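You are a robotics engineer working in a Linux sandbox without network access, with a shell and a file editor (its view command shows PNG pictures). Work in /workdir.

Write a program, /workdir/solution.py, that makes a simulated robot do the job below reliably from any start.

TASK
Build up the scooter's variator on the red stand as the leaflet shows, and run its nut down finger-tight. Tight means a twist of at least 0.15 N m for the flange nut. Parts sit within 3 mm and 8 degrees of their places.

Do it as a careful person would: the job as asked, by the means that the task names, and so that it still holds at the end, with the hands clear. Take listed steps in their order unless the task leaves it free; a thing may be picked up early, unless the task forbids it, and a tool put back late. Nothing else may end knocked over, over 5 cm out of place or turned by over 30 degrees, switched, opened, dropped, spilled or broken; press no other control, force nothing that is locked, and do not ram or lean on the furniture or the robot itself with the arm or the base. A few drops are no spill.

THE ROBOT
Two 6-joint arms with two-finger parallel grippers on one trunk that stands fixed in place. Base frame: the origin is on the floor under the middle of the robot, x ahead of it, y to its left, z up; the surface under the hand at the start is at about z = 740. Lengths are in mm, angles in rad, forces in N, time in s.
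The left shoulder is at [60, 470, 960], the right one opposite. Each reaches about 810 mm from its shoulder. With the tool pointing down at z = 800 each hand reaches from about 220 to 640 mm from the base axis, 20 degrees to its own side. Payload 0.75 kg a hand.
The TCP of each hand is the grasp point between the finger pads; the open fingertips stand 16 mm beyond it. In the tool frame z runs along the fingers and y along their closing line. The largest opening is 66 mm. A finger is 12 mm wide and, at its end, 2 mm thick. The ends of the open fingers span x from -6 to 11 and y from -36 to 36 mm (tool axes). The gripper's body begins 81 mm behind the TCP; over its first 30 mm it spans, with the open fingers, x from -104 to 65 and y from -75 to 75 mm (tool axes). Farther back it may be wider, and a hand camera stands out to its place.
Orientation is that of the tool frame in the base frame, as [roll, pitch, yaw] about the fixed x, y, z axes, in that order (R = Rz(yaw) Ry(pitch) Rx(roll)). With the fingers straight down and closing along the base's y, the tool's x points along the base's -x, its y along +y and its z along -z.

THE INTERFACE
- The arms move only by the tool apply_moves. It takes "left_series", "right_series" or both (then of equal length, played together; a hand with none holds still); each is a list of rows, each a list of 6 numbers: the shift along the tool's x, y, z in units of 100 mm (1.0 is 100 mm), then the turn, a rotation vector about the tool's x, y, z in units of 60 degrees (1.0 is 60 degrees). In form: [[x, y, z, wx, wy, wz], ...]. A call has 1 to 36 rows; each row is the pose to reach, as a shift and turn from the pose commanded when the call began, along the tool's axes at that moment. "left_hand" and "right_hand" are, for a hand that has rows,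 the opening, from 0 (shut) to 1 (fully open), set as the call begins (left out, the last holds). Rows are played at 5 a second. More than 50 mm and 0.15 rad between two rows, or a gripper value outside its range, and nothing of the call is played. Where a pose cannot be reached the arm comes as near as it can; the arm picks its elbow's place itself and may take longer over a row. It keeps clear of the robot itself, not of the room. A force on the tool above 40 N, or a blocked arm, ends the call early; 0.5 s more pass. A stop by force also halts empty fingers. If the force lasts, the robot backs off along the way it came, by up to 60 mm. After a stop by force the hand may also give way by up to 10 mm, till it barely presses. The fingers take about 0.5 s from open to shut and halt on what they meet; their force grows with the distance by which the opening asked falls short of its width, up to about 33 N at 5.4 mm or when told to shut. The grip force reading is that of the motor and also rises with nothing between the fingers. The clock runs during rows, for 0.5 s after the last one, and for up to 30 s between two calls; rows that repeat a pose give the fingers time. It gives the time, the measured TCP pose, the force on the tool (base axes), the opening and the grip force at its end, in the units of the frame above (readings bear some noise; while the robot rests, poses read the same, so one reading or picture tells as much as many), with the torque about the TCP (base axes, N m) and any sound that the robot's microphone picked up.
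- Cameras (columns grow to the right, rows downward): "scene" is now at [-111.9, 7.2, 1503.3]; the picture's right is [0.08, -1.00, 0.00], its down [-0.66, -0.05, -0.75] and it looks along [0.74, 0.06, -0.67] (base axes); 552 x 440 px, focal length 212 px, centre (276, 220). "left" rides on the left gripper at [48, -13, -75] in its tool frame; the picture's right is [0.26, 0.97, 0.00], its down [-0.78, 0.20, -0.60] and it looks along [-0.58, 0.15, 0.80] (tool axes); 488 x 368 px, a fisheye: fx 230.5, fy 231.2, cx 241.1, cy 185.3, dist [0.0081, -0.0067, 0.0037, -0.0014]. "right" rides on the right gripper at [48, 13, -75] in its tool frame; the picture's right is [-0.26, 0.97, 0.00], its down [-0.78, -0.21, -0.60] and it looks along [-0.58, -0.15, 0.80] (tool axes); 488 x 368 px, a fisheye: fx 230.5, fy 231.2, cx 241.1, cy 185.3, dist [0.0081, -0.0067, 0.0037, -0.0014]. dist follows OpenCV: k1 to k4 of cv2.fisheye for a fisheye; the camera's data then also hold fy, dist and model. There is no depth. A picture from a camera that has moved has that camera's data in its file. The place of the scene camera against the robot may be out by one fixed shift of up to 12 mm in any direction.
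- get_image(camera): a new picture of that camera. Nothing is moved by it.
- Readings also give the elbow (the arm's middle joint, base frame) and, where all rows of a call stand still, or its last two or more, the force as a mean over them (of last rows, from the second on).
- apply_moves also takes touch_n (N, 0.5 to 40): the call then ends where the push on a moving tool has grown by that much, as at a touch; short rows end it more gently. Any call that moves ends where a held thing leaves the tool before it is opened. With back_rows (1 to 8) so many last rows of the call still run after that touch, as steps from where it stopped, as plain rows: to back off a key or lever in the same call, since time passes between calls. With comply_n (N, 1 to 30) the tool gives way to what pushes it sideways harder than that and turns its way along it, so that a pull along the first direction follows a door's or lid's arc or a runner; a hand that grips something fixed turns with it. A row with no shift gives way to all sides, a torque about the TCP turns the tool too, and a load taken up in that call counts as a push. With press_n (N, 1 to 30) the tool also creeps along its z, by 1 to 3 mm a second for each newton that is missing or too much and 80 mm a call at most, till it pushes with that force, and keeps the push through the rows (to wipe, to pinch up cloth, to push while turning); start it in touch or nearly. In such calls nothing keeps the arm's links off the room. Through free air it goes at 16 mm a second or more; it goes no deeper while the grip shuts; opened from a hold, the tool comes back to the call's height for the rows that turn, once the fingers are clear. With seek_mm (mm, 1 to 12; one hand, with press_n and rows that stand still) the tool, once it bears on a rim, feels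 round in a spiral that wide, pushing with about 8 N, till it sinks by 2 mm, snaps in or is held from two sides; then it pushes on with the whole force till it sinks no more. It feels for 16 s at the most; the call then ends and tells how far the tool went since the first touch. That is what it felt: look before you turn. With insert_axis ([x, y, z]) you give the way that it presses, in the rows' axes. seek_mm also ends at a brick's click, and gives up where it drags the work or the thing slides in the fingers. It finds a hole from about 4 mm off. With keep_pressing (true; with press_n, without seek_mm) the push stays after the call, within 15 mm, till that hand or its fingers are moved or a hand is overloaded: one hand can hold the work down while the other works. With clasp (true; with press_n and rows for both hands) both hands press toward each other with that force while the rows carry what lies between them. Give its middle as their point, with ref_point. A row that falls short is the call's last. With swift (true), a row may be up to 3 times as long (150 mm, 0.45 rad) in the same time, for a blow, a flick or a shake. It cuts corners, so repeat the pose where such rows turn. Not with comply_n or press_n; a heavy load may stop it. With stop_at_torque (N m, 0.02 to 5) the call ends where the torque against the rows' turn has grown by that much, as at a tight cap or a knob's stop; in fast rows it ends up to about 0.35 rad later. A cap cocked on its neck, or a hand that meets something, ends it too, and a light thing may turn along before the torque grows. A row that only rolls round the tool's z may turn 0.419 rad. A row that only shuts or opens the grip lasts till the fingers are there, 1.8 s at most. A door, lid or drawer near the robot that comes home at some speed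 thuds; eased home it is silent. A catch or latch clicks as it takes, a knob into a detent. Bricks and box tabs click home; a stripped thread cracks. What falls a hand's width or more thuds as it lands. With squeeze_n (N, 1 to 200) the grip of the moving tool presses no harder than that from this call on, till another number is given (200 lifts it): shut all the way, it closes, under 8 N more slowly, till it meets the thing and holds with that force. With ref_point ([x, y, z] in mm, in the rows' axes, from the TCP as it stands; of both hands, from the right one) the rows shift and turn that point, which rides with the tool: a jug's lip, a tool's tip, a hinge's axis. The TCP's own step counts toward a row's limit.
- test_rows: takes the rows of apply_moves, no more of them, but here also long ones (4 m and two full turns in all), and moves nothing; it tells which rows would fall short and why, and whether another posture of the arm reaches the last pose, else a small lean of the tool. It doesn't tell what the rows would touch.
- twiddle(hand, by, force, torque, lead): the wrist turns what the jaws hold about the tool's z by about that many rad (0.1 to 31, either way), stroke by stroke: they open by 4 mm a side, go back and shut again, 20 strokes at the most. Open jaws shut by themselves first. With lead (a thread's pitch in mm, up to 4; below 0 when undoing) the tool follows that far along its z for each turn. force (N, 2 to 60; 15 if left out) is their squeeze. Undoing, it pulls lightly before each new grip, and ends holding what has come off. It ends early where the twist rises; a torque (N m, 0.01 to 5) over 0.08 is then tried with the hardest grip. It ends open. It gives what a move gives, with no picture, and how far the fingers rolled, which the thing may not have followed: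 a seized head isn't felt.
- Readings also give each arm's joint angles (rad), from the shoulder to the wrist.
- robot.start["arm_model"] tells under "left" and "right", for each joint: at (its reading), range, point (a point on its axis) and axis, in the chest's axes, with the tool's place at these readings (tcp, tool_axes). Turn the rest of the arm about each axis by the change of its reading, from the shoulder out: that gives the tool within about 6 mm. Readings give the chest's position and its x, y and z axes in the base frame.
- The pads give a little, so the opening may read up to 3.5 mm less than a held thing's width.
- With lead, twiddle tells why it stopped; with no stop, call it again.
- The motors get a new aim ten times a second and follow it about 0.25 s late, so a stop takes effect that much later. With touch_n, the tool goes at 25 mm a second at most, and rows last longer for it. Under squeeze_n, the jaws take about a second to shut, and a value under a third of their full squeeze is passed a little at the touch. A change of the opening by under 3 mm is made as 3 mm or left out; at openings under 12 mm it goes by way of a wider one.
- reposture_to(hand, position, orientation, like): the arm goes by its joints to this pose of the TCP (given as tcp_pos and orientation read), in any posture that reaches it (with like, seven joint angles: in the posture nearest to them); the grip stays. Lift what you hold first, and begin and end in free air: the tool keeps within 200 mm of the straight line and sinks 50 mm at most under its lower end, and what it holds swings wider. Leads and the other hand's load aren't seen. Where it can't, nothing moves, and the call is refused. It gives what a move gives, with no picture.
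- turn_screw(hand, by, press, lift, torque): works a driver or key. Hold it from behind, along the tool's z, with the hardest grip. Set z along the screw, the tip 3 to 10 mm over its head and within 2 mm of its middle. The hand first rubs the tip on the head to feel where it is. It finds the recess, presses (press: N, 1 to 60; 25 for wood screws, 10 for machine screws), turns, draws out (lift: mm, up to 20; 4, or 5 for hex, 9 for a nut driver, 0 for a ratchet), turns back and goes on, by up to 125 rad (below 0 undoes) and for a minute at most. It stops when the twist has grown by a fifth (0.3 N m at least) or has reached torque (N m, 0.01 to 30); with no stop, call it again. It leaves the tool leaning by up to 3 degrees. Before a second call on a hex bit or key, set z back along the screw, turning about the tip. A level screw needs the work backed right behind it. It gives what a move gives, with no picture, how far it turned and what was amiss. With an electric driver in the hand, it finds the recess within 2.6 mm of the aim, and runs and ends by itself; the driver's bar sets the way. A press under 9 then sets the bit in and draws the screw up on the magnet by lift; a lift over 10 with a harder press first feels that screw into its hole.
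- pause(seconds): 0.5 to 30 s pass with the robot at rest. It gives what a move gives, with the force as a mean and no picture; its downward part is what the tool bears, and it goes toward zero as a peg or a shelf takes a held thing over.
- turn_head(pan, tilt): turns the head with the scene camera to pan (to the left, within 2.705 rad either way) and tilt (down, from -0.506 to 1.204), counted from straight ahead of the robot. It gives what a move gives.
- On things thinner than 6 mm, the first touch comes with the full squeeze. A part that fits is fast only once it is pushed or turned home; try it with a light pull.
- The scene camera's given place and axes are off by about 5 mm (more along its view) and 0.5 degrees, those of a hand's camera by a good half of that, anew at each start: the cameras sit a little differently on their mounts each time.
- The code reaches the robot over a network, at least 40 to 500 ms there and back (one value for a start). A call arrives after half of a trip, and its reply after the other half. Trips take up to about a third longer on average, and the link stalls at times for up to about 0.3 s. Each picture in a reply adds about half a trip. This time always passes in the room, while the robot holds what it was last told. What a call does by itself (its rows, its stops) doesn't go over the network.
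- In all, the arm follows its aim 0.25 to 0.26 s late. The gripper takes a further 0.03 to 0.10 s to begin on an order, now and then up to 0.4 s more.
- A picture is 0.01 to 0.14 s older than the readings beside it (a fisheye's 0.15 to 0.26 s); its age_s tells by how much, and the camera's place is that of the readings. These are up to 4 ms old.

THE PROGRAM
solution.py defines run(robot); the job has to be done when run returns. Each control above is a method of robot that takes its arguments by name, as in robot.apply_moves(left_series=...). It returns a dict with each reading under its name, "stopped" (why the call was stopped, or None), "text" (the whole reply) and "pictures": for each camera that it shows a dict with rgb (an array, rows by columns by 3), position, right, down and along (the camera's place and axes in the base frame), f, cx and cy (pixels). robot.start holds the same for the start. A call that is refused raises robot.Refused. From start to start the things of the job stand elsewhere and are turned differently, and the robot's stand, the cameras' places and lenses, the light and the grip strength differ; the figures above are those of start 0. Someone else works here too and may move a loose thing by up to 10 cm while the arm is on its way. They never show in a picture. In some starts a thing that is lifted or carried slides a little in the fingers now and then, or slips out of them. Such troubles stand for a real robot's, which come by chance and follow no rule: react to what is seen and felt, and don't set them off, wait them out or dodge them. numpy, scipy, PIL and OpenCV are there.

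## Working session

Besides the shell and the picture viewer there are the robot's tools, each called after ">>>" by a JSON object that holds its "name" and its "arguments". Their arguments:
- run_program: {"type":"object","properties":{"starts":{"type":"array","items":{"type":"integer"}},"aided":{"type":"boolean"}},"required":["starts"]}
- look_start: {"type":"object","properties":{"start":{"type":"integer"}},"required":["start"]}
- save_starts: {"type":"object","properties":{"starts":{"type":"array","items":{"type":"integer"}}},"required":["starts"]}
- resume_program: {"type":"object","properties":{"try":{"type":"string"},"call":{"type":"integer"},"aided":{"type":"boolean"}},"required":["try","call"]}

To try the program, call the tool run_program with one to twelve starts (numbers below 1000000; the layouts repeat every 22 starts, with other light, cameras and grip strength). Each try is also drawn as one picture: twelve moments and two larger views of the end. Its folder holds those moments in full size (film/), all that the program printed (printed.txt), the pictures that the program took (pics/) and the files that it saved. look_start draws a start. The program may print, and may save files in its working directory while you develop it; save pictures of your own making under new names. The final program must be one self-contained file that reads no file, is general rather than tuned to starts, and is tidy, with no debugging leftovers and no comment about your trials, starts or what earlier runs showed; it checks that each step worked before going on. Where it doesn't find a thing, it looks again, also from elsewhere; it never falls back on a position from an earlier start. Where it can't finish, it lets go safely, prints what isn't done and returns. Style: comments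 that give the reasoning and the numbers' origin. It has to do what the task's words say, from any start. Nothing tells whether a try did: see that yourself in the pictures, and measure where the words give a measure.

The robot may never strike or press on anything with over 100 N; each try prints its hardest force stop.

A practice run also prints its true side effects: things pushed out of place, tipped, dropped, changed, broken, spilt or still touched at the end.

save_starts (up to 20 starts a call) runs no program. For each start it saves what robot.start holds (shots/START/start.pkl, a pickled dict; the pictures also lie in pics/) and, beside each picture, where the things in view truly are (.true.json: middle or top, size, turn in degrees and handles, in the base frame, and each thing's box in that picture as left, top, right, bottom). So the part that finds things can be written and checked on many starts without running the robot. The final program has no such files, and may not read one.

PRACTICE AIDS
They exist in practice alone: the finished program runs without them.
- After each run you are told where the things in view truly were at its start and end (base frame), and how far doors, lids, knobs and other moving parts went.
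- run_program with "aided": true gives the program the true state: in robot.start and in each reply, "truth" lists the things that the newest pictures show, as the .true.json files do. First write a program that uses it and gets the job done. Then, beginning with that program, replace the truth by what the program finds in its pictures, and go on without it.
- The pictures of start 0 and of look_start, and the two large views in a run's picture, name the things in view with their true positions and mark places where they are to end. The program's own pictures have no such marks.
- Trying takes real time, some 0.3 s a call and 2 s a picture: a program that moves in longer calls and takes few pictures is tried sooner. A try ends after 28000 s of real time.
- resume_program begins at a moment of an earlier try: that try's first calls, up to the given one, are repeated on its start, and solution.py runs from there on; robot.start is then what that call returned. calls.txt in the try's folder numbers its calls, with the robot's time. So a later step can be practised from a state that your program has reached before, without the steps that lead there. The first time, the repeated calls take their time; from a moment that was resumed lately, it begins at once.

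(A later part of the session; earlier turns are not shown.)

>>> {"name": "run_program", "arguments": {"starts": [23]}}

```text
start 23: the program ran to its end; ended at 79 s after 35 calls; force stops 0; side effects: none; picture: runs/011_start23/film.png
truly, at the start (base frame, mm): variator pulley middle [532.0, 47.0, 781.0], turned -90.0 degrees; steel boss middle [578.0, 135.0, 751.0], turned 4.0 degrees; ramp plate middle [495.0, -105.0, 763.0], turned 79.0 degrees; roller weight middle [509.0, 236.0, 759.0], turned -96.0 degrees; roller weight middle [503.0, -209.0, 759.0], turned 24.0 degrees; roller weight middle [568.0, 310.0, 759.0], turned -170.0 degrees; roller weight middle [660.0, -250.0, 750.0], turned 85.0 degrees; roller weight middle [417.0, 356.0, 747.0], turned -37.0 degrees; roller weight middle [611.0, -88.0, 759.0], turned 103.0 degrees; slide piece middle [521.0, 324.0, 758.0], turned 120.0 degrees; slide piece middle [567.0, 227.0, 758.0], turned -44.0 degrees; slide piece middle [527.0, 393.0, 746.0], turned -144.0 degrees; flange nut middle [589.0, -271.0, 755.0], turned 166.0 degrees; parts board middle [540.0, 265.0, 748.0], turned -90.0 degrees; parts board middle [525.0, -170.0, 748.0], turned -95.0 degrees; duster middle [509.0, 507.0, 759.0], its own corners [[434.0, 565.0, 769.0], [487.0, 512.0, 741.0], [467.0, 449.0, 741.0], [581.0, 580.0, 741.0]], 28% lying open
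truly, at the end (base frame, mm): variator pulley middle [532.0, 47.0, 781.0], turned -90.0 degrees; steel boss middle [578.0, 135.0, 751.0], turned 4.0 degrees; ramp plate middle [495.0, -105.0, 763.0], turned 79.0 degrees; roller weight middle [660.0, -250.0, 750.0], turned 85.0 degrees; roller weight middle [611.0, -88.0, 759.0], turned 103.0 degrees; flange nut middle [589.0, -271.0, 755.0], turned 166.0 degrees; duster middle [509.0, 507.0, 759.0], its own corners [[434.0, 565.0, 769.0], [487.0, 512.0, 741.0], [467.0, 449.0, 741.0], [581.0, 580.0, 741.0]], 28% lying open; parts board middle [540.0, 265.0, 748.0], turned -90.0 degrees; parts board middle [525.0, -170.0, 748.0], turned -95.0 degrees
left fingers [ 1.5  0.5 -4.8  0.3 -0.   0. ] [np.float32(1.0), np.float32(0.99), np.float32(0.99), np.float32(0.97)]
right fingers [ 2.3 -0.9  1.7  0.2  0.2 -0.2] [np.float32(1.0), np.float32(0.99), np.float32(0.99), np.float32(1.0)]
discover [(np.float32(0.15), '[523.2 114.9 725.9 | z 0.05 -0.02 1.00 yaw 5.0]'), (np.float32(0.28), '[518.5 53.5 749.8 | z 0.21 0.18 0.96 yaw 77.1]'), (np.float32(0.32), '[532.6 55.5 741.1 | z -0.16 0.03 0.99 yaw 3.5]'), (np.float32(0.08), '[585.9 21.3 740.8 | z 0.12 0.12 0.99 yaw 102.3]'), (np.float32(0.45), '[538.2 52.1 752.8 | z 0.05 -0.17 0.98 yaw 91.2]'), (np.float32(0.8), '[539.7 49.3 747.2 | z 0.00 -0.04 1.00 yaw 86.0]')]
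  stand in 8 left 0.72 708 (-2.2 2.4 -0.0 | 2.4 -1.7 3.8)
  stand in 9 left 0.71 781 (-9.6 -3.4 -4.5 | 2.0 -0.6 2.0)
  stand in 10 left 0.76 698 (-6.9 3.9 -5.9 | 2.7 -0.9 3.5)
  stand in 11 right 0.83 763 (-10.1 4.8 8.0 | 2.3 1.9 0.5)
  stand in 12 right 0.72 851 (-9.3 5.7 5.6 | 3.2 0.8 0.6)
  stand in 13 right 0.55 686 (-11.4 5.7 -0.3 | 1.6 2.5 0.5)
ribs [np.float64(-1.5762726141750096), np.float64(2.6976373488369214)]
calibrated [ 1.  -0.1  0.  -3.3 -0.5  1.   0.3  0.   0.2 -2.3  0.6 -3.5] rms 2.75 6
  stand in 2 left 0.78 658 (-0.2 -0.1 -0.8 | -0.1 0.2 -0.4)
  stand in 3 left 0.72 953 (0.6 0.0 -0.8 | -0.3 -0.1 -0.5)
  stand in 6 right 0.86 773 (0.0 -1.7 -1.3 | -0.3 -0.7 0.1)
  stand in 7 right 0.82 900 (0.7 1.9 2.3 | -0.0 -0.8 0.3)
calibrated [ 0.8 -0.2  0.2 -3.1 -0.7  1.1  0.  -0.2  0.8 -1.7  0.6 -2.9] rms 1.68 10
   boss [570.3 129.5 751.1 | z 0.06 -1.00 0.01 yaw 31.6] 0.60 0.43 [0.35, 0.6]
   boss [592.5 138.9 760.0 | z -1.00 -0.04 -0.09 yaw -161.0] 0.43 0.23 [0.08, 0.29]
   boss [481.7 208.8 760.1 | z -0.01 -1.00 -0.05 yaw -111.3] 0.28 0.13 [0.18]
   boss [490.3 207.0 759.9 | z 0.94 -0.34 0.04 yaw -145.8] 0.22 0.11 [0.17]
   boss [582.2 143.4 768.2 | z -0.03 0.04 1.00 yaw 1.6] 0.50 0.27 [0.12, 0.33]
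   boss [579.0 133.3 750.8 | z 0.19 -0.98 0.01 yaw 123.1] 0.41 0.36 [0.46, 0.51]
back 689 [('boss', [570.0, 130.0, 751.0]), ('yellow', [419.0, 353.0, 748.0]), ('yellow', [510.0, 232.0, 757.0]), ('yellow', [566.0, 305.0, 757.0]), ('green', [528.0, 389.0, 748.0]), ('green', [525.0, 319.0, 757.0]), ('green', [569.0, 222.0, 757.0]), ('yellow', [610.0, -94.0, 757.0]), ('yellow', [579.0, -280.0, 757.0]), ('yellow', [659.0, -257.0, 748.0]), ('yellow', [502.0, -215.0, 757.0])]
stand [531.5 41.9 740.0 | z 0.00 0.00 1.00 yaw -90.7]
```

```bash
cd /workdir; cat $(ls -d runs/* | tail -1)/printed.txt | cut -c1-900
```

```text
left fingers [ 1.5  0.5 -4.8  0.3 -0.   0. ] [np.float32(1.0), np.float32(0.99), np.float32(0.99), np.float32(0.97)]
right fingers [ 2.3 -0.9  1.7  0.2  0.2 -0.2] [np.float32(1.0), np.float32(0.99), np.float32(0.99), np.float32(1.0)]
discover [(np.float32(0.15), '[523.2 114.9 725.9 | z 0.05 -0.02 1.00 yaw 5.0]'), (np.float32(0.28), '[518.5 53.5 749.8 | z 0.21 0.18 0.96 yaw 77.1]'), (np.float32(0.32), '[532.6 55.5 741.1 | z -0.16 0.03 0.99 yaw 3.5]'), (np.float32(0.08), '[585.9 21.3 740.8 | z 0.12 0.12 0.99 yaw 102.3]'), (np.float32(0.45), '[538.2 52.1 752.8 | z 0.05 -0.17 0.98 yaw 91.2]'), (np.float32(0.8), '[539.7 49.3 747.2 | z 0.00 -0.04 1.00 yaw 86.0]')]
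  stand in 8 left 0.72 708 (-2.2 2.4 -0.0 | 2.4 -1.7 3.8)
  stand in 9 left 0.71 781 (-9.6 -3.4 -4.5 | 2.0 -0.6 2.0)
  stand in 10 left 0.76 698 (-6.9 3.9 -5.9 | 2.7 -0.9 3.5)
  stand in 11 right 0.83 763 (-10.1 4.8 8.0 | 2.3 1.9 0.5)
  stand in 12 right 0.72 851 (-9.3 5.7 5.6 | 3.2 0.8 0.6)
  stand in 13 right 0.55 686 (-11.4 5.7 -0.3 | 1.6 2.5 0.5)
ribs [np.float64(-1.5762726141750096), np.float64(2.6976373488369214)]
calibrated [ 1.  -0.1  0.  -3.3 -0.5  1.   0.3  0.   0.2 -2.3  0.6 -3.5] rms 2.75 6
  stand in 2 left 0.78 658 (-0.2 -0.1 -0.8 | -0.1 0.2 -0.4)
  stand in 3 left 0.72 953 (0.6 0.0 -0.8 | -0.3 -0.1 -0.5)
  stand in 6 right 0.86 773 (0.0 -1.7 -1.3 | -0.3 -0.7 0.1)
  stand in 7 right 0.82 900 (0.7 1.9 2.3 | -0.0 -0.8 0.3)
calibrated [ 0.8 -0.2  0.2 -3.1 -0.7  1.1  0.  -0.2  0.8 -1.7  0.6 -2.9] rms 1.68 10
   boss [570.3 129.5 751.1 | z 0.06 -1.00 0.01 yaw 31.6] 0.60 0.43 [0.35, 0.6]
   boss [592.5 138.9 760.0 | z -1.00 -0.04 -0.09 yaw -161.0] 0.43 0.23 [0.08, 0.29]
   boss [481.7 208.8 760.1 | z -0.01 -1.00 -0.05 yaw -111.3] 0.28 0.13 [0.18]
   boss [490.3 207.0 759.9 | z 0.94 -0.34 0.04 yaw -145.8] 0.22 0.11 [0.17]
   boss [582.2 143.4 768.2 | z -0.03 0.04 1.00 yaw 1.6] 0.50 0.27 [0.12, 0.33]
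   boss [579.0 133.3 750.8 | z 0.19 -0.98 0.01 yaw 123.1] 0.41 0.36 [0.46, 0.51]
back 689 [('boss', [570.0, 130.0, 751.0]), ('yellow', [419.0, 353.0, 748.0]), ('yellow', [510.0, 232.0, 757.0]), ('yellow', [566.0, 305.0, 757.0]), ('green', [528.0, 389.0, 748.0]), ('green', [525.0, 319.0, 757.0]), ('green', [569.0, 222.0, 757.0]), ('yellow', [610.0, -94.0, 757.0]), ('yellow', [579.0, -280.0, 757.0]), ('yellow', [659.0, -257.0, 748.0]), ('yellow', [502.0, -215.0, 757.0])]
stand [531.5 41.9 740.0 | z 0.00 0.00 1.00 yaw -90.7]
```

```bash
cd /workdir && ls && wc -l src/*.py && cat src/a_base.py src/b_shape.py src/c_models.py
```

```text
build.py
crop.py
dev.py
devhook.py
exp
lib0.py
mont.py
pics
runs
shots
solution.py
src
start0
t1.py
t10.py
t11.py
t12.py
t13.py
t14.py
t15.py
t16.py
t17.py
t18.py
t2.py
t3.py
t4.py
t5.py
t6.py
t7.py
t7x.py
t8.py
t9.py
tab.py
vis0.py
   84 src/a_base.py
  101 src/b_shape.py
  139 src/c_models.py
  195 src/d_view.py
  253 src/e_arm.py
   48 src/f_colour.py
  124 src/g_bench.py
  181 src/h_find.py
  181 src/j_job.py
 1306 total
import copy
import functools
import itertools

import cv2
import numpy as np
from scipy import ndimage
from scipy.optimize import least_squares
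from scipy.spatial import ConvexHull
from scipy.spatial.transform import Rotation

PI = np.pi
DEG = PI / 180
UP = np.array([0.0, 0.0, 1.0])
HANDS = ("left", "right")
TABLE = 740.0  # height of the bench, from the task


# ---------------------------------------------------------------- poses (4 x 4, mm)

def unit(v):
    v = np.asarray(v, float)
    return v / (np.linalg.norm(v, axis=-1, keepdims=True) + 1e-12)


def wrap(angle, period=2 * PI):
    return (angle + period / 2) % period - period / 2


def pose(p=(0, 0, 0), R=None):
    T = np.eye(4)
    T[:3, 3] = p
    if R is not None:
        T[:3, :3] = R
    return T


def shift(x=0.0, y=0.0, z=0.0):
    return pose((x, y, z))


def turn(vector):
    return pose(R=Rotation.from_rotvec(np.array(vector, float)).as_matrix())


def rx(a):
    c, s = np.cos(a), np.sin(a)
    return np.array([[1, 0, 0, 0], [0, c, -s, 0], [0, s, c, 0], [0, 0, 0, 1.0]])


def ry(a):
    c, s = np.cos(a), np.sin(a)
    return np.array([[c, 0, s, 0], [0, 1, 0, 0], [-s, 0, c, 0], [0, 0, 0, 1.0]])


def rz(a):
    c, s = np.cos(a), np.sin(a)
    return np.array([[c, -s, 0, 0], [s, c, 0, 0], [0, 0, 1, 0], [0, 0, 0, 1.0]])


def inv(T):
    return pose(-T[:3, :3].T @ T[:3, 3], T[:3, :3].T)


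def carry(T, points):
    return np.asarray(points, float) @ T[:3, :3].T + T[:3, 3]


def nudge(T, d):
    """T shifted by d[:3] and turned about its own origin by d[3:], both in the outer frame."""
    return pose(T[:3, 3] + d[:3], turn(d[3:])[:3, :3] @ T[:3, :3])


def gap(A, B):
    """The d for which nudge(B, d) is A."""
    return np.r_[A[:3, 3] - B[:3, 3], Rotation.from_matrix(A[:3, :3] @ B[:3, :3].T).as_rotvec()]


def heading(v):
    return np.arctan2(v[1], v[0])


def norm(v):
    return float(np.linalg.norm(v))


# ---------------------------------------------------------------- solid models

class Shape:
    """A union of convex blocks and of tubes round z, with points along the edges that show."""

    def __init__(self, spacing):
        self.spacing = spacing
        self.blocks, self.tubes, self.outlines, self.far_rims = [], [], [], []
        self.corners = np.zeros((0, 3))
        self.points, self.tangents = np.zeros((0, 3)), np.zeros((0, 3))

    @property
    def radius(self):
        return np.linalg.norm(self.corners, axis=1).max()

    def block(self, corners, T=np.eye(4)):
        corners = carry(T, corners)
        self.blocks.append(np.unique(ConvexHull(corners).equations.round(6), axis=0))
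        self.corners = np.r_[self.corners, corners]

    def box(self, xs, ys, zs, T=np.eye(4)):
        self.block(list(itertools.product(xs, ys, zs)), T)

    def tube(self, r_in, r_out, z0, z1, outline=None):
        """outline: the stretch of z over which the tube's side shows against what is behind."""
        self.tubes.append((r_in, r_out, z0, z1))
        self.corners = np.r_[self.corners, ring(r_out, z0, 16), ring(r_out, z1, 16)]
        if outline:
            self.outlines.append((r_out, *outline))

    def line(self, *path, T=np.eye(4)):
        path = carry(T, path)
        for a, b in zip(path[:-1], path[1:]):
            n = max(1, round(norm(b - a) / self.spacing))
            self.points = np.r_[self.points, a + np.outer((np.arange(n) + 0.5) / n, b - a)]
            self.tangents = np.r_[self.tangents, np.tile(unit(b - a), (n, 1))]

    def circle(self, r, z, far_only=False):
        """far_only: a soft edge that shows only as the outline of the end that faces away."""
        points = ring(r, z, max(8, round(2 * PI * r / self.spacing)))
        tangents = unit(np.cross(UP, points))
        if far_only:
            self.far_rims.append((z, points, tangents))
        else:
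            self.points, self.tangents = np.r_[self.points, points], np.r_[self.tangents, tangents]

    def distance(self, points):
        """A lower bound on each point's distance from the solid; negative inside it."""
        near = np.full(len(points), np.inf)
        for planes in self.blocks:
            near = np.minimum(near, (planes[:, :3] @ points.T + planes[:, 3:]).max(0))
        r, z = np.hypot(points[:, 0], points[:, 1]), points[:, 2]
        for r_in, r_out, z0, z1 in self.tubes:
            bore = r_in - r if r_in else -r_out - r
            near = np.minimum(near, np.max([bore, r - r_out, z0 - z, z - z1], 0))
        return near

    def reach(self, eye, rays):
        """How far each ray from eye runs before it meets the solid (inf for a miss)."""
        near = np.full(len(rays), np.inf)
        for planes in self.blocks:
            slope = planes[:, :3] @ rays.T + 1e-12
            t = -(planes[:, :3] @ eye + planes[:, 3])[:, None] / slope
            enter = np.where(slope < 0, t, 0).max(0)
            leave = np.where(slope > 0, t, np.inf).min(0)
            near = np.where(enter < leave, np.minimum(near, enter), near)
        a = rays[:, 0] ** 2 + rays[:, 1] ** 2 + 1e-12
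        mid = -(rays[:, :2] @ eye[:2]) / a
        miss = eye[0] ** 2 + eye[1] ** 2 - a * mid ** 2
        for r_in, r_out, z0, z1 in self.tubes:
            t0, t1 = (z0 - eye[2]) / (rays[:, 2] + 1e-12), (z1 - eye[2]) / (rays[:, 2] + 1e-12)
            outer = np.sqrt(np.maximum(r_out ** 2 - miss, 0) / a)
            inner = np.sqrt(np.maximum(r_in ** 2 - miss, 0) / a)
            enter = np.maximum(np.minimum(t0, t1), mid - outer)
            leave = np.minimum(np.maximum(t0, t1), mid + outer)
            enter = np.where(np.abs(enter - mid) < inner, mid + inner, enter)
            near = np.where((enter < leave) & (enter > 0), np.minimum(near, enter), near)
        return near

    def edges(self, eye):
        """Edge points and their directions, with the tubes' outlines as seen from eye."""
        points, tangents = [self.points], [self.tangents]
        for z, rim, along in self.far_rims:
            if (eye[2] - z) * z < 0:
                points.append(rim)
                tangents.append(along)
        for r, z0, z1 in self.outlines:
            if norm(eye[:2]) > 1.3 * r:
                zs = np.linspace(z0, z1, max(2, round((z1 - z0) / self.spacing)))
                for side in (-1, 1):
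                    a = heading(eye) + side * np.arccos(r / norm(eye[:2]))
                    points.append(np.array([r * np.cos(a), r * np.sin(a), 0]) + np.outer(zs, UP))
                    tangents.append(np.tile(UP, (len(zs), 1)))
        return np.concatenate(points), np.concatenate(tangents)


def ring(r, z, n):
    a = np.arange(n) * 2 * PI / n
    return np.c_[r * np.cos(a), r * np.sin(a), np.full(n, z)]


# All sizes below were measured from the hand cameras' pictures of the things themselves.

STUD_TOP = 83.0
CHANNELS = [rz((30 + 60 * k) * DEG) for k in range(6)]
RIBS = [rz(120 * k * DEG) for k in range(3)]


def add_pulley(s):
    """The parts of the stand that are round: rim, floor, hub and stud."""
    s.tube(58.5, 61.6, 24.2, 56.2, outline=(28, 54))
    s.tube(12.5, 61.6, 24.2, 31)
    s.tube(12.5, 17, 20, 40)
    s.tube(0, 6, 12, STUD_TOP, outline=(42, 80))
    for r, z in (61.6, 56.2), (58.5, 56.2), (61.6, 24.2), (12.5, 40), (17, 40), (5.5, STUD_TOP):
        s.circle(r, z)
    return s


def add_ribs(s):
    for T in RIBS:
        s.box((48.6, 59), (-2.1, 2.1), (25, 57), T)
        for y in -2.1, 2.1:
            s.line((48.6, y, 32), (48.6, y, 57), (57, y, 57), T=T)
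    return s


def stand_shape():
    """Origin on the bench under the stud, x through a rib and square to the red foot."""
    s = add_ribs(add_pulley(Shape(3.0)))
    s.box((-65, 65), (-65, 65), (2.6, 11.3))
    for k in range(4):
        s.line((65, -65, 11.3), (65, 65, 11.3), (65, 65, 2.6), (65, -65, 2.6), T=rz(k * PI / 2))
    for T in CHANNELS:
        s.block([(x, y, z) for y in (-8.4, 8.4)
                 for x, z in ((39.6, 31), (57.1, 49.4), (57.1, 47.4))], T)
        s.box((19, 22.1), (-9, 9), (25, 38.1), T)
        for x, z in (19, 38.1), (22.1, 38.1), (39.6, 31), (57.1, 49.4):
            s.line((x, -8.2, z), (x, 8.2, z), T=T)
        for d in -1, 1:
            s.box((22, 57), (d * 9.65, d * 11.3), (25, 38.1), T)
            s.line((48.3, d * 8.4, 40.2), (57.1, d * 8.4, 49.4), T=T)
            for y in 9.65, 11.3:
                s.line((24, d * y, 38.1), (52, d * y, 38.1), T=T)
    return s


def boss_shape():
    s = Shape(2.0)
    s.tube(6.2, 11, -19.4, 19.4, outline=(-17, 17))
    for z in -19.3, 19.3:
        s.circle(11, z)
        s.circle(6.2, z)
    return s


def roller_shape():
    s = Shape(1.5)
    s.tube(0, 10, -6.5, 6.5, outline=(-5.5, 5.5))
    s.tube(0, 9, -7.5, 7.5)
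    for d in -1, 1:
        s.circle(8.9, d * 7.45)
        s.circle(3.2, d * 7.5)
        s.circle(10, d * 6.5, far_only=True)
    return s


def plate_shape():
    """Hub up, x through a notch; the six pads on it only serve as edges to see it by."""
    s = Shape(2.5)
    s.tube(6.5, 13.9, -6.5, 6.5, outline=(-1, 5))
    s.tube(6.5, 41.4, -6.5, -3.5)
    for r, z in (13.9, 6.5), (6.9, 6.5):
        s.circle(r, z)
    a = np.linspace(7.8 * DEG, 112.2 * DEG, 41)
    arc = np.c_[54 * np.cos(a), 54 * np.sin(a), np.full(len(a), -3.5)]
    for T in RIBS:
        s.line(*arc, T=T)
        s.line((53.5, -7.3, -3.5), (41.4, -7.3, -3.5), (41.4, 7.3, -3.5), (53.5, 7.3, -3.5), T=T)
        sector = np.r_[arc[::5], [(20, 7.3, -3.5), (-3.7, 21, -3.5)]]
        s.block(np.r_[sector, sector - 3 * UP], T)
    for T in CHANNELS:
        s.line(*[(x, y, -2.6) for x, y in ((20.8, 6.9), (50.1, 6.9), (50.1, -6.9), (20.8, -6.9),
                                           (20.8, 6.9))], T=T)
    return s


def slide_shape():
    """Cap up, the groove open towards +x."""
    s = Shape(1.5)
    s.box((-6, -2.2), (-2.8, 2.8), (-9.3, 9.5))
    for d in -1, 1:
        s.box((-6, 6), (d * 2.8, d * 10), (-1.8, 9.5))
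        s.box((-6, 6), (d * 2.8, d * 7.15), (-9.3, -1.8))
        profile = [(2.8, 9.5), (10, 9.5), (10, -1.8), (7.15, -1.8), (7.15, -9.3), (2.8, -9.3)]
        for x in -6, 6:
            s.line(*[(x, d * y, z) for y, z in profile])
        for y, z in (10, 9.5), (10, -1.8), (7.15, -9.3):
            s.line((-6, d * y, z), (6, d * y, z))
        s.line(*[(x, d * 2.8, z) for x, z in ((-2.2, 9.5), (6, 9.5), (6, -9.3), (-2.2, -9.3))])
    for x, z in itertools.product((-6, -2.2), (-9.3, 9.5)):
        s.line((x, -2.8, z), (x, 2.8, z))
    return s


def nut_shape():
    """Flange down, x through a corner of the hexagon."""
    s = Shape(1.5)
    s.tube(6.1, 12.5, -6.5, -4)
    for r, z in (12.5, -4), (12.5, -6.5), (6.1, 6.5), (6.1, -6.5):
        s.circle(r, z)
    top, foot = ring(10.9, 6.5, 6), ring(10.9, -4, 6)
    s.block(np.r_[top, foot])
    s.line(*top, top[0])
    s.line(*foot, foot[0])
    for a, b in zip(top, foot):
        s.line(a, b)
    return s


def finger_shape(width):
    """Both fingers in the tool's frame: what they hide, and the outlines that show."""
    s = Shape(2.0)
    for d in -1, 1:
        T = shift(y=d * width / 2) @ np.diag([1, d, 1, 1.0])
        s.block([(-1.2, 0, 15.7), (8.5, 0, 15.7), (-1.2, 2.6, 15.7), (8.5, 2.8, 15.7),
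                 (-25.1, 6.6, -50.8), (-25.1, 25, -50.8), (19.1, 24.3, -35.3), (20, 5, -35.3),
                 (20, 7, -60)], T)
        s.block([(x, y, z) for y in (7, 26) for x, z in
                 ((19, -38), (26, -46), (27, -62), (-26, -52), (-32, -75), (20, -75))], T)
        s.line((-25, 6.68, -50.8), (-1.13, 0.04, 15.7), (8.44, 0.04, 15.7), T=T)
        s.line((8.44, 2.8, 15.7), (19, 24.2, -35.3), T=T)
    return s


STAND, ROUND, RIBS_ONLY = stand_shape(), add_pulley(Shape(3.0)), add_ribs(Shape(1.5))
SHAPES = {"boss": boss_shape(), "roller": roller_shape(), "plate": plate_shape(),
          "slide": slide_shape(), "nut": nut_shape()}
```

```bash
cd /workdir && cat src/d_view.py src/e_arm.py
```

```text
# ---------------------------------------------------------------- pictures

class View:
    """A picture, its camera's pose T, and the solids (shape, pose) known to stand in the way."""

    def __init__(self, picture, T, screens=()):
        self.rgb = np.asarray(picture["rgb"], np.float32)
        self.f = np.array([picture["f"], picture.get("fy", picture["f"])])
        self.c = np.array([picture["cx"], picture["cy"]])
        self.dist = picture.get("dist")
        self.T, self.screens = T, list(screens)
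        self.grains = {}

    @property
    def eye(self):
        return self.T[:3, 3]

    def bend(self, angle):
        k, a2 = self.dist, angle * angle
        return 1 + a2 * (k[0] + a2 * (k[1] + a2 * (k[2] + a2 * k[3])))

    def pixel(self, points):
        c = (np.asarray(points, float) - self.eye) @ self.T[:3, :3]
        if self.dist is None:
            return c[..., :2] / c[..., 2:] * self.f + self.c
        r = np.hypot(c[..., 0], c[..., 1]) + 1e-9
        angle = np.arctan2(r, c[..., 2])
        return c[..., :2] * (angle * self.bend(angle) / r)[..., None] * self.f + self.c

    def ray(self, uv):
        m = (np.asarray(uv, float) - self.c) / self.f
        r = np.linalg.norm(m, axis=-1, keepdims=True) + 1e-9
        angle = np.arctan(r) if self.dist is None else r / self.bend(r / self.bend(r))
        return np.concatenate([m * np.sin(angle) / r, np.cos(angle)], -1) @ self.T[:3, :3].T

    def on_level(self, uv, z):
        d = self.ray(uv)
        return self.eye + d * ((z - self.eye[2]) / np.minimum(d[..., 2:], -1e-3))

    def inside(self, uv, margin=4):
        """In the frame, and within the fisheye's lit circle (1.08 rad from its axis)."""
        size = np.array(self.rgb.shape[1::-1])
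        ok = ((uv >= margin) & (uv <= size - 1 - margin)).all(-1)
        if self.dist is not None:
            ok &= np.linalg.norm(uv - self.c, axis=-1) < 1.08 * self.f[0] - margin
        return ok

    def reach(self, rays, solids):
        near = np.full(len(rays), np.inf)
        for shape, T in solids:
            d = T[:3, 3] - self.eye
            close = np.flatnonzero(d @ d - np.maximum(rays @ d, 0) ** 2 < shape.radius ** 2)
            if len(close):
                hits = shape.reach(carry(inv(T), self.eye), rays[close] @ T[:3, :3])
                near[close] = np.minimum(near[close], hits)
        return near

    def sees(self, points, solids=()):
        d = points - self.eye
        length = np.linalg.norm(d, axis=1)
        near = self.reach(d / length[:, None], self.screens + list(solids))
        return (near > length - 0.7) & self.inside(self.pixel(points))

    def edges(self, shape, T):
        """The edge points of a posed shape that show, and their directions, in its own frame."""
        points, tangents = shape.edges(carry(inv(T), self.eye))
        world = carry(T, points)
        keep = np.flatnonzero(self.sees(world, [(shape, T)]))
        # An edge within 2.5 px of something in front of it would be mixed up with that outline.
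        uv, normal = self.across(world[keep], tangents[keep] @ T[:3, :3].T)
        length = np.linalg.norm(world[keep] - self.eye, axis=1)
        free = np.ones(len(keep), bool)
        for side in (-2.5, 2.5):
            free &= self.reach(self.ray(uv + side * normal), self.screens) > length - 2
        return points[keep[free]], tangents[keep[free]]

    def across(self, points, tangents):
        """Pixels of edge points and the unit vectors across the edges there."""
        uv = self.pixel(points)
        along = unit(self.pixel(points + 0.1 * tangents) - uv)
        return uv, np.c_[along[:, 1], -along[:, 0]]

    def steps(self, uv, normal, span):
        """Offsets across each edge, and the colour step per pixel at each offset."""
        offsets = np.arange(-span - 1, span + 1.01, 0.5)
        grid = uv[:, None] + offsets[None, :, None] * normal[:, None]
        along = (normal[:, ::-1] * [1, -1])[:, None]
        colour = sum(sample(self.rgb, grid + k * along) for k in (-0.8, 0, 0.8)) / 3
        step = np.linalg.norm(colour[:, 2:] - colour[:, :-2], axis=-1)
        return offsets[1:-1], step

    def grain(self, blur):
        """The direction of the edges near each pixel, as cosine and sine of twice its angle."""
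        if blur not in self.grains:
            soft = cv2.GaussianBlur(self.rgb, (0, 0), 0.7)
            gx, gy = (cv2.Sobel(soft, -1, *d, scale=1 / 8) for d in ((1, 0), (0, 1)))
            xx, yy, xy = (gx * gx).sum(2), (gy * gy).sum(2), (gx * gy).sum(2)
            # Steps well over 5 grey levels a pixel all count alike.
            field = np.dstack([xx - yy, 2 * xy]) / (xx + yy + 5 ** 2)[..., None]
            self.grains[blur] = cv2.GaussianBlur(field, (0, 0), blur)
        return self.grains[blur]

    def find_edges(self, uv, normal, span):
        """Offset of the likeliest colour step across each edge, and how clear it is (0 to 1)."""
        offsets, step = self.steps(uv, normal, span)
        a, b, c = step[:, :-2], step[:, 1:-1], step[:, 2:]
        liking = np.sqrt(b) * np.exp(-1.2 * (offsets[1:-1] / span) ** 2) * ((b >= a) & (b > c))
        pick = np.arange(len(uv)), liking.argmax(1)
        a, b, c = a[pick], b[pick], c[pick]
        found = offsets[1:-1][pick[1]] + 0.25 * (a - c) / np.minimum(a - 2 * b + c, -1e-6)
        # The grain alone gives steps of up to about 4 grey levels.
        return found, np.clip((b - 4) / 12, 0, 1) * (liking[pick] > 0)


def sample(image, uv):
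    uv = np.asarray(uv, np.float32)
    if uv.size == 0:
        return np.zeros(uv.shape[:-1] + image.shape[2:], np.float32)
    grid = uv.reshape(len(uv), -1, 2)
    out = cv2.remap(image, grid, None, cv2.INTER_CUBIC, borderMode=cv2.BORDER_REPLICATE)
    return out.reshape(uv.shape[:-1] + image.shape[2:])


def spread(mm, degrees, T=np.eye(4)):
    """Information matrix of a pose known to so many mm and degrees along the axes of T."""
    sigma = np.r_[np.broadcast_to(mm, 3), np.broadcast_to(degrees, 3) * DEG]
    axes = np.kron(np.eye(2), T[:3, :3])
    return axes @ np.diag(sigma ** -2.0) @ axes.T


class Fit:
    """A fitted pose T, the information that the pictures gave on it, and how well they agree."""

    def __init__(self, T, information, agree, count):
        self.T, self.information, self.agree, self.count = T, information, agree, count


def fit_edges(views, shape, T, prior, spans=(6, 4, 3, 2, 2), expected=None):
    """Pull a shape's edges onto the colour steps near them, held back by a prior on its pose."""
    expected = T if expected is None else expected
    for i, span in enumerate(spans):
        if i % 2 == 0:
            shown = [view.edges(shape, T) for view in views]
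        rows, offsets, clear = [], [], []
        for view, (points, tangents) in zip(views, shown):
            world = carry(T, points)
            uv, normal = view.across(world, tangents @ T[:3, :3].T)
            offset, weight = view.find_edges(uv, normal, span)
            push = np.stack([((view.pixel(world + 0.1 * e) - uv) * normal).sum(1) / 0.1
                             for e in np.eye(3)], 1)
            rows.append(np.c_[push, np.cross(world - T[:3, 3], push)])
            offsets.append(offset)
            clear.append(weight)
        J, offset, clear = map(np.concatenate, (rows, offsets, clear))
        d, scale = np.zeros(6), 0.2 * span + 0.1
        for _ in range(4):
            # Neighbouring edge points err alike, so each counts as good to 0.7 px only.
            weight = clear / (1 + ((offset - J @ d) / scale) ** 2) ** 2 / 0.7 ** 2
            information = J.T @ (J * weight[:, None])
            d = np.linalg.solve(information + prior, J.T @ (weight * offset) + prior @ gap(expected, T))
        T = nudge(T, d)
    agree = (clear * (np.abs(offset - J @ d) < 0.8)).sum() / max(len(offset), 1)
    return Fit(T, information, agree, len(offset))


def likeness(view, shape, poses, blur):
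    """How well the shape's edges run along the picture's at each of some neighbouring poses."""
    poses = np.array(poses)
    middle = poses[len(poses) // 2]
    points, tangents = view.edges(shape, middle)
    if len(points) < 8:
        return np.zeros(len(poses))
    keep = np.unique(np.linspace(0, len(points) - 1, 220).astype(int))
    points, tangents = points[keep], tangents[keep]
    normal = view.across(carry(middle, points), tangents @ middle[:3, :3].T)[1]
    doubled = np.c_[normal[:, 0] ** 2 - normal[:, 1] ** 2, 2 * normal[:, 0] * normal[:, 1]]
    uv = view.pixel(np.einsum("kij,nj->kni", poses[:, :3, :3], points) + poses[:, None, :3, 3])
    field = cv2.remap(view.grain(blur), uv.astype(np.float32), None, cv2.INTER_LINEAR)
    return (field * doubled).sum((1, 2)) / len(points)


def sweep(view, shape, T, angle, step=2.5):
    """The best pose among those that turn T about the eye by up to angle, in steps of pixels."""
    n = int(np.ceil(angle * view.f[0] / step))
    towards = unit(T[:3, 3] - view.eye)
    a = unit(np.cross(towards, view.T[:3, 0]))
    grid = np.mgrid[-n:n + 1, -n:n + 1].reshape(2, -1).T * step / view.f[0]
    turns = Rotation.from_rotvec(grid @ np.array([a, np.cross(towards, a)])).as_matrix()
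    poses = np.tile(np.eye(4), (len(grid), 1, 1))
    poses[:, :3, :3] = turns @ T[:3, :3]
    poses[:, :3, 3] = turns @ (T[:3, 3] - view.eye) + view.eye
    score = likeness(view, shape, poses, 0.6 * step)
    return poses[score.argmax()], score.max()


# ---------------------------------------------------------------- arms

SHOULDER = {"left": np.array([60, 470, 960.0]), "right": np.array([60, -470, 960.0])}
# Link lengths and the upper arm's built-in bend, worked out from robot.start["arm_model"].
UPPER, FORE, WRIST, BEND = 305.9, 300.0, 199.7, 0.1974
# Joint ranges of that model, less a margin; the elbow also stays clear of full stretch.
LOWEST = np.array([-2.9, -1.7, 0.42, -2.9, 0.12, -2.93])
HIGHEST = np.array([2.9, 1.2, 2.9, 2.9, 2.12, 2.93])
DOWN = ry(PI)  # fingers straight down, closing along the base's y


def forward(hand, q):
    upper = pose(SHOULDER[hand]) @ rz(q[0])
    elbow = carry(upper @ ry(q[1] + BEND), UPPER * UP)
    fore = pose(elbow) @ rz(q[0]) @ ry(q[1] + q[2]) @ shift(z=FORE)
    return fore @ rz(q[3]) @ ry(q[4]) @ rz(q[5]) @ shift(z=WRIST)


def backward(hand, T):
    """The six joint angles for a tool pose, elbow up; None where it is out of reach."""
    w = T[:3, 3] - WRIST * T[:3, 2] - SHOULDER[hand]
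    d = norm(w)
    if not 100 < d < UPPER + FORE:
        return None
    swing, slope = heading(w), np.arctan2(norm(w[:2]), w[2])
    lift = slope - np.arccos((UPPER ** 2 + d * d - FORE ** 2) / (2 * UPPER * d)) - BEND
    fold = slope + np.arccos((FORE ** 2 + d * d - UPPER ** 2) / (2 * FORE * d)) - lift
    M = (rz(swing) @ ry(lift + fold))[:3, :3].T @ T[:3, :3]
    return np.array([swing, lift, fold, heading(M[:, 2]), np.arccos(np.clip(M[2, 2], -1, 1)),
                     np.arctan2(M[2, 1], -M[2, 0])])


def within(q, margin=0.0):
    return q is not None and bool(np.all(q > LOWEST + margin) and np.all(q < HIGHEST - margin))


def jacobian(hand, q):
    T = forward(hand, q)
    return np.stack([gap(forward(hand, q + 1e-4 * e), T) / 1e-4 for e in np.eye(6)], 1)


def camera_pose(picture):
    u, _, v = np.linalg.svd(np.c_[picture["right"], picture["down"], picture["along"]])
    return pose(picture["position"], u @ v)


class Arm:
    """One arm, moved in true poses: the joints' offsets and their friction are allowed for."""

    def __init__(self, robot, hand):
        self.robot, self.hand = robot, hand
        self.side = 1 if hand == "left" else -1
        self.note(robot.start)
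        self.command, self.command_known = self.read, False
        # Reading minus command of a joint that last turned up (row 0) or down (row 1), in rad.
        # These are typical values; they are learnt anew from every free move.
        self.lag = np.array([[-3, -7, -8, -5, -4, -4], [3, 28, 8, 5, 5, 4]]) * 1e-3
        self.offset = np.zeros(6)  # true minus read joint angles, see calibrate()
        picture = robot.start["pictures"][hand]
        self.mount = self.told_mount = inv(forward(hand, self.read)) @ camera_pose(picture)
        self.mat = None  # the bench mat's colour as this camera shows it
        self.held = None  # (shape, its pose in the tool's frame)

    def note(self, reply):
        self.reply = reply
        R = Rotation.from_euler("xyz", reply[self.hand + "_orientation"]).as_matrix()
        self.read = backward(self.hand, pose(reply[self.hand + "_tcp_pos"], R))
        self.width = reply[self.hand + "_width"]
        if reply.get("stopped"):
            print(f"{self.hand} arm stopped: {reply['stopped']}")
            self.command, self.command_known = self.read, False

    @property
    def q(self):
        return self.read + self.offset

    @property
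    def tool(self):
        return forward(self.hand, self.q)

    def joints(self, T, margin=0.0):
        """True joint angles for a true tool pose; None where the arm cannot take it."""
        q = backward(self.hand, T)
        return q if q is not None and within(q - self.offset, margin) else None

    def anchor(self):
        """Rows count from the last command, which a stop leaves unknown: set it anew."""
        if not self.command_known:
            try:
                self.note(self.robot.reposture_to(
                    hand=self.hand, position=self.reply[self.hand + "_tcp_pos"],
                    orientation=self.reply[self.hand + "_orientation"],
                    like=self.reply[self.hand + "_joint angles"]))
            except self.robot.Refused:
                return
            self.command_known = True

    def send(self, commands, opening=None, **options):
        """Play joint commands as rows, in as many calls as they need. False after a stop."""
        if opening is not None:
            options[self.hand + "_hand"] = float(np.clip(opening / 66, 0, 1))
        while commands:
            start = inv(forward(self.hand, self.command))
            rows = [gap(start @ forward(self.hand, q), np.eye(4)) for q in commands[:36]]
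            # A rotation vector jumps at half a turn, so a call ends before that.
            n = next((i for i, row in enumerate(rows) if norm(row[3:]) > 2.8), len(rows))
            rows = np.array(rows[:n]) / [100, 100, 100, PI / 3, PI / 3, PI / 3]
            self.command, commands = commands[n - 1], commands[n:]
            self.note(self.robot.apply_moves(**{self.hand + "_series": rows.tolist()}, **options))
            if self.reply["stopped"]:
                return False
        return True

    def follow(self, path, step=36.0, hold=1, free=True, **options):
        """Run through true joint positions, leading each joint's command by its friction."""
        commands, here, way = [self.command], self.read, np.full(6, -1)
        for q in np.array(path) - self.offset:
            moving = np.abs(q - here) > 7e-4  # less is lost in the readings' rounding
            way = np.where(moving, q < here, way)
            here = np.where(moving, q, here)
            last = commands[-1]
            aim = np.where(moving, q - self.lag[way, range(6)], last)
            # Rows may be 50 mm and 0.15 rad long.
            for n in itertools.count(1):
                stops = [last + (aim - last) * i / n for i in range(n + 1)]
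                poses = [forward(self.hand, stop) for stop in stops]
                gaps = [gap(b, a) for a, b in zip(poses, poses[1:])]
                if all(norm(d[:3]) < step and norm(d[3:]) < 0.14 for d in gaps):
                    break
            commands += stops[1:]
        done = self.send(commands[1:] + commands[-1:] * hold, **options)
        if done and free:
            for j in np.flatnonzero(way >= 0):
                surprise = self.read[j] - self.command[j] - self.lag[way[j], j]
                self.lag[way[j], j] += 0.4 * np.clip(surprise, -0.015, 0.015)
        return done

    def line(self, T, start=None, spacing=8.0):
        """Joint positions along the straight line to T, cut short where the reach ends."""
        start = self.tool if start is None else start
        d = gap(T, start)
        n = int(max(norm(d[:3]) / spacing, norm(d[3:]) / 0.1)) + 1
        path = [self.joints(nudge(start, d * (i + 1) / n), -0.07) for i in range(n)]
        return list(itertools.takewhile(lambda q: q is not None, path))

    def glide(self, T, spacing=8.0, **options):
        path = self.line(T, spacing=spacing)
        return bool(path) and self.follow(path, **options)

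    def settle(self, T, mm=1.0, tries=3):
        """Aim again till the readings agree: each aim scatters by about a millimetre."""
        for _ in range(tries):
            d = gap(T, self.tool)
            if norm(d[:2]) < mm and abs(d[2]) < 1.5 * mm and norm(d[3:]) < 0.6 * mm * DEG:
                break
            if not self.glide(T):
                return False
        return True

    def grip(self, opening, **options):
        return self.send([self.command] * 2, opening=opening, **options)

    def look(self):
        picture = self.robot.get_image(camera=self.hand)["pictures"][self.hand]
        read = backward(self.hand, camera_pose(picture) @ inv(self.told_mount))
        return HandView(picture, self, read)

    def find_fingers(self, views):
        """The camera sits a few millimetres off its told place; the fingers show by how much."""
        fits = []
        for view in views:
            plain, shape = View(view.picture, self.told_mount), finger_shape(view.width)
            fits.append(max((fit_edges([plain], shape, shift(x, y), spread(4, 0.25),
                                       (12, 8, 6, 4, 3, 2), np.eye(4))
                             for x in (-3, 0, 3) for y in (-4, 0, 4)), key=lambda fit: fit.agree))
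        good = max(fit.agree for fit in fits) - 0.08
        d = np.median([gap(fit.T, np.eye(4)) for fit in fits if fit.agree > good], 0)
        self.mount = inv(nudge(np.eye(4), d)) @ self.told_mount
        print(self.hand, "fingers", d * [1, 1, 1, 57, 57, 57], [round(f.agree, 2) for f in fits])  #D


class HandView(View):
    """A hand camera's picture; its place follows the arm's calibration as that improves."""

    def __init__(self, picture, arm, read):
        super().__init__(picture, None)
        self.picture, self.arm, self.read = picture, arm, read
        self.width, self.held = arm.width, arm.held
        self.fingers = finger_shape(arm.width)
        self.place()
        dev_view(self)  #D

    def place(self):
        self.tool = forward(self.arm.hand, self.read + self.arm.offset)
        self.T = self.tool @ self.arm.mount
        self.screens = [(self.fingers, self.tool)]
        if self.held:
            self.screens.append((self.held[0], self.tool @ self.held[1]))
        return self


class Sighting:
    """The stand as one picture showed it, kept in the camera's frame."""

    def __init__(self, view, fit, stay):
        self.arm, self.read, self.stay = view.arm, view.read, stay
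        self.seen = inv(view.T) @ fit.T
        axes = np.kron(np.eye(2), view.T[:3, :3])
        # Beyond the fit's own scatter: the joints' play, and 0.5 % of the range from blur.
        ray = self.seen[:3, 3]
        scatter = axes.T @ np.linalg.inv(fit.information + spread(50, 20)) @ axes
        scatter += np.linalg.inv(spread(0.4, 0.15))
        scatter[:3, :3] += 0.005 ** 2 * np.outer(ray, ray)
        self.whiten = np.linalg.inv(np.linalg.cholesky(scatter))


def calibrate(arms, sightings):
    """Find the joint offsets under which all pictures show one level stand on the bench.

    Returns the stand's pose during its last stay (it gets a new pose each time it is moved).
    """
    stays = sorted({s.stay for s in sightings})
    arms = list(arms)

    def camera(s, offset):
        return forward(s.arm.hand, s.read + offset) @ s.arm.mount

    def stand(x, stay):
        px, py, yaw = x[12:].reshape(-1, 3)[stays.index(stay)]
        return shift(px, py, TABLE) @ rz(yaw)

    # The readings' 2 to 6 degrees of error lie mostly in the two rolls of the wrist.
    sigma = np.tile([0.5, 0.4, 0.4, 1.8, 0.8, 3.0], 2) * DEG

    def misfit(x):
        rows = [x[:12] / sigma]
        for s in sightings:
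            eye = camera(s, x[:12].reshape(2, 6)[arms.index(s.arm)])
            rows.append(s.whiten @ gap(inv(eye) @ stand(x, s.stay), s.seen))
        return np.concatenate(rows)

    x = [arm.offset for arm in arms]
    for stay in stays:
        s = [s for s in sightings if s.stay == stay][-1]
        T = camera(s, s.arm.offset) @ s.seen
        x.append([T[0, 3], T[1, 3], heading(T[:, 0])])
    x = least_squares(misfit, np.concatenate(x), loss="soft_l1", x_scale="jac", max_nfev=12).x
    for arm, offset in zip(arms, x[:12].reshape(2, 6)):
        arm.offset = offset
    print("calibrated", x[:12] / DEG, "rms", np.sqrt(np.mean(misfit(x) ** 2)).round(2), len(sightings))  #D
    return stand(x, stays[-1])
```

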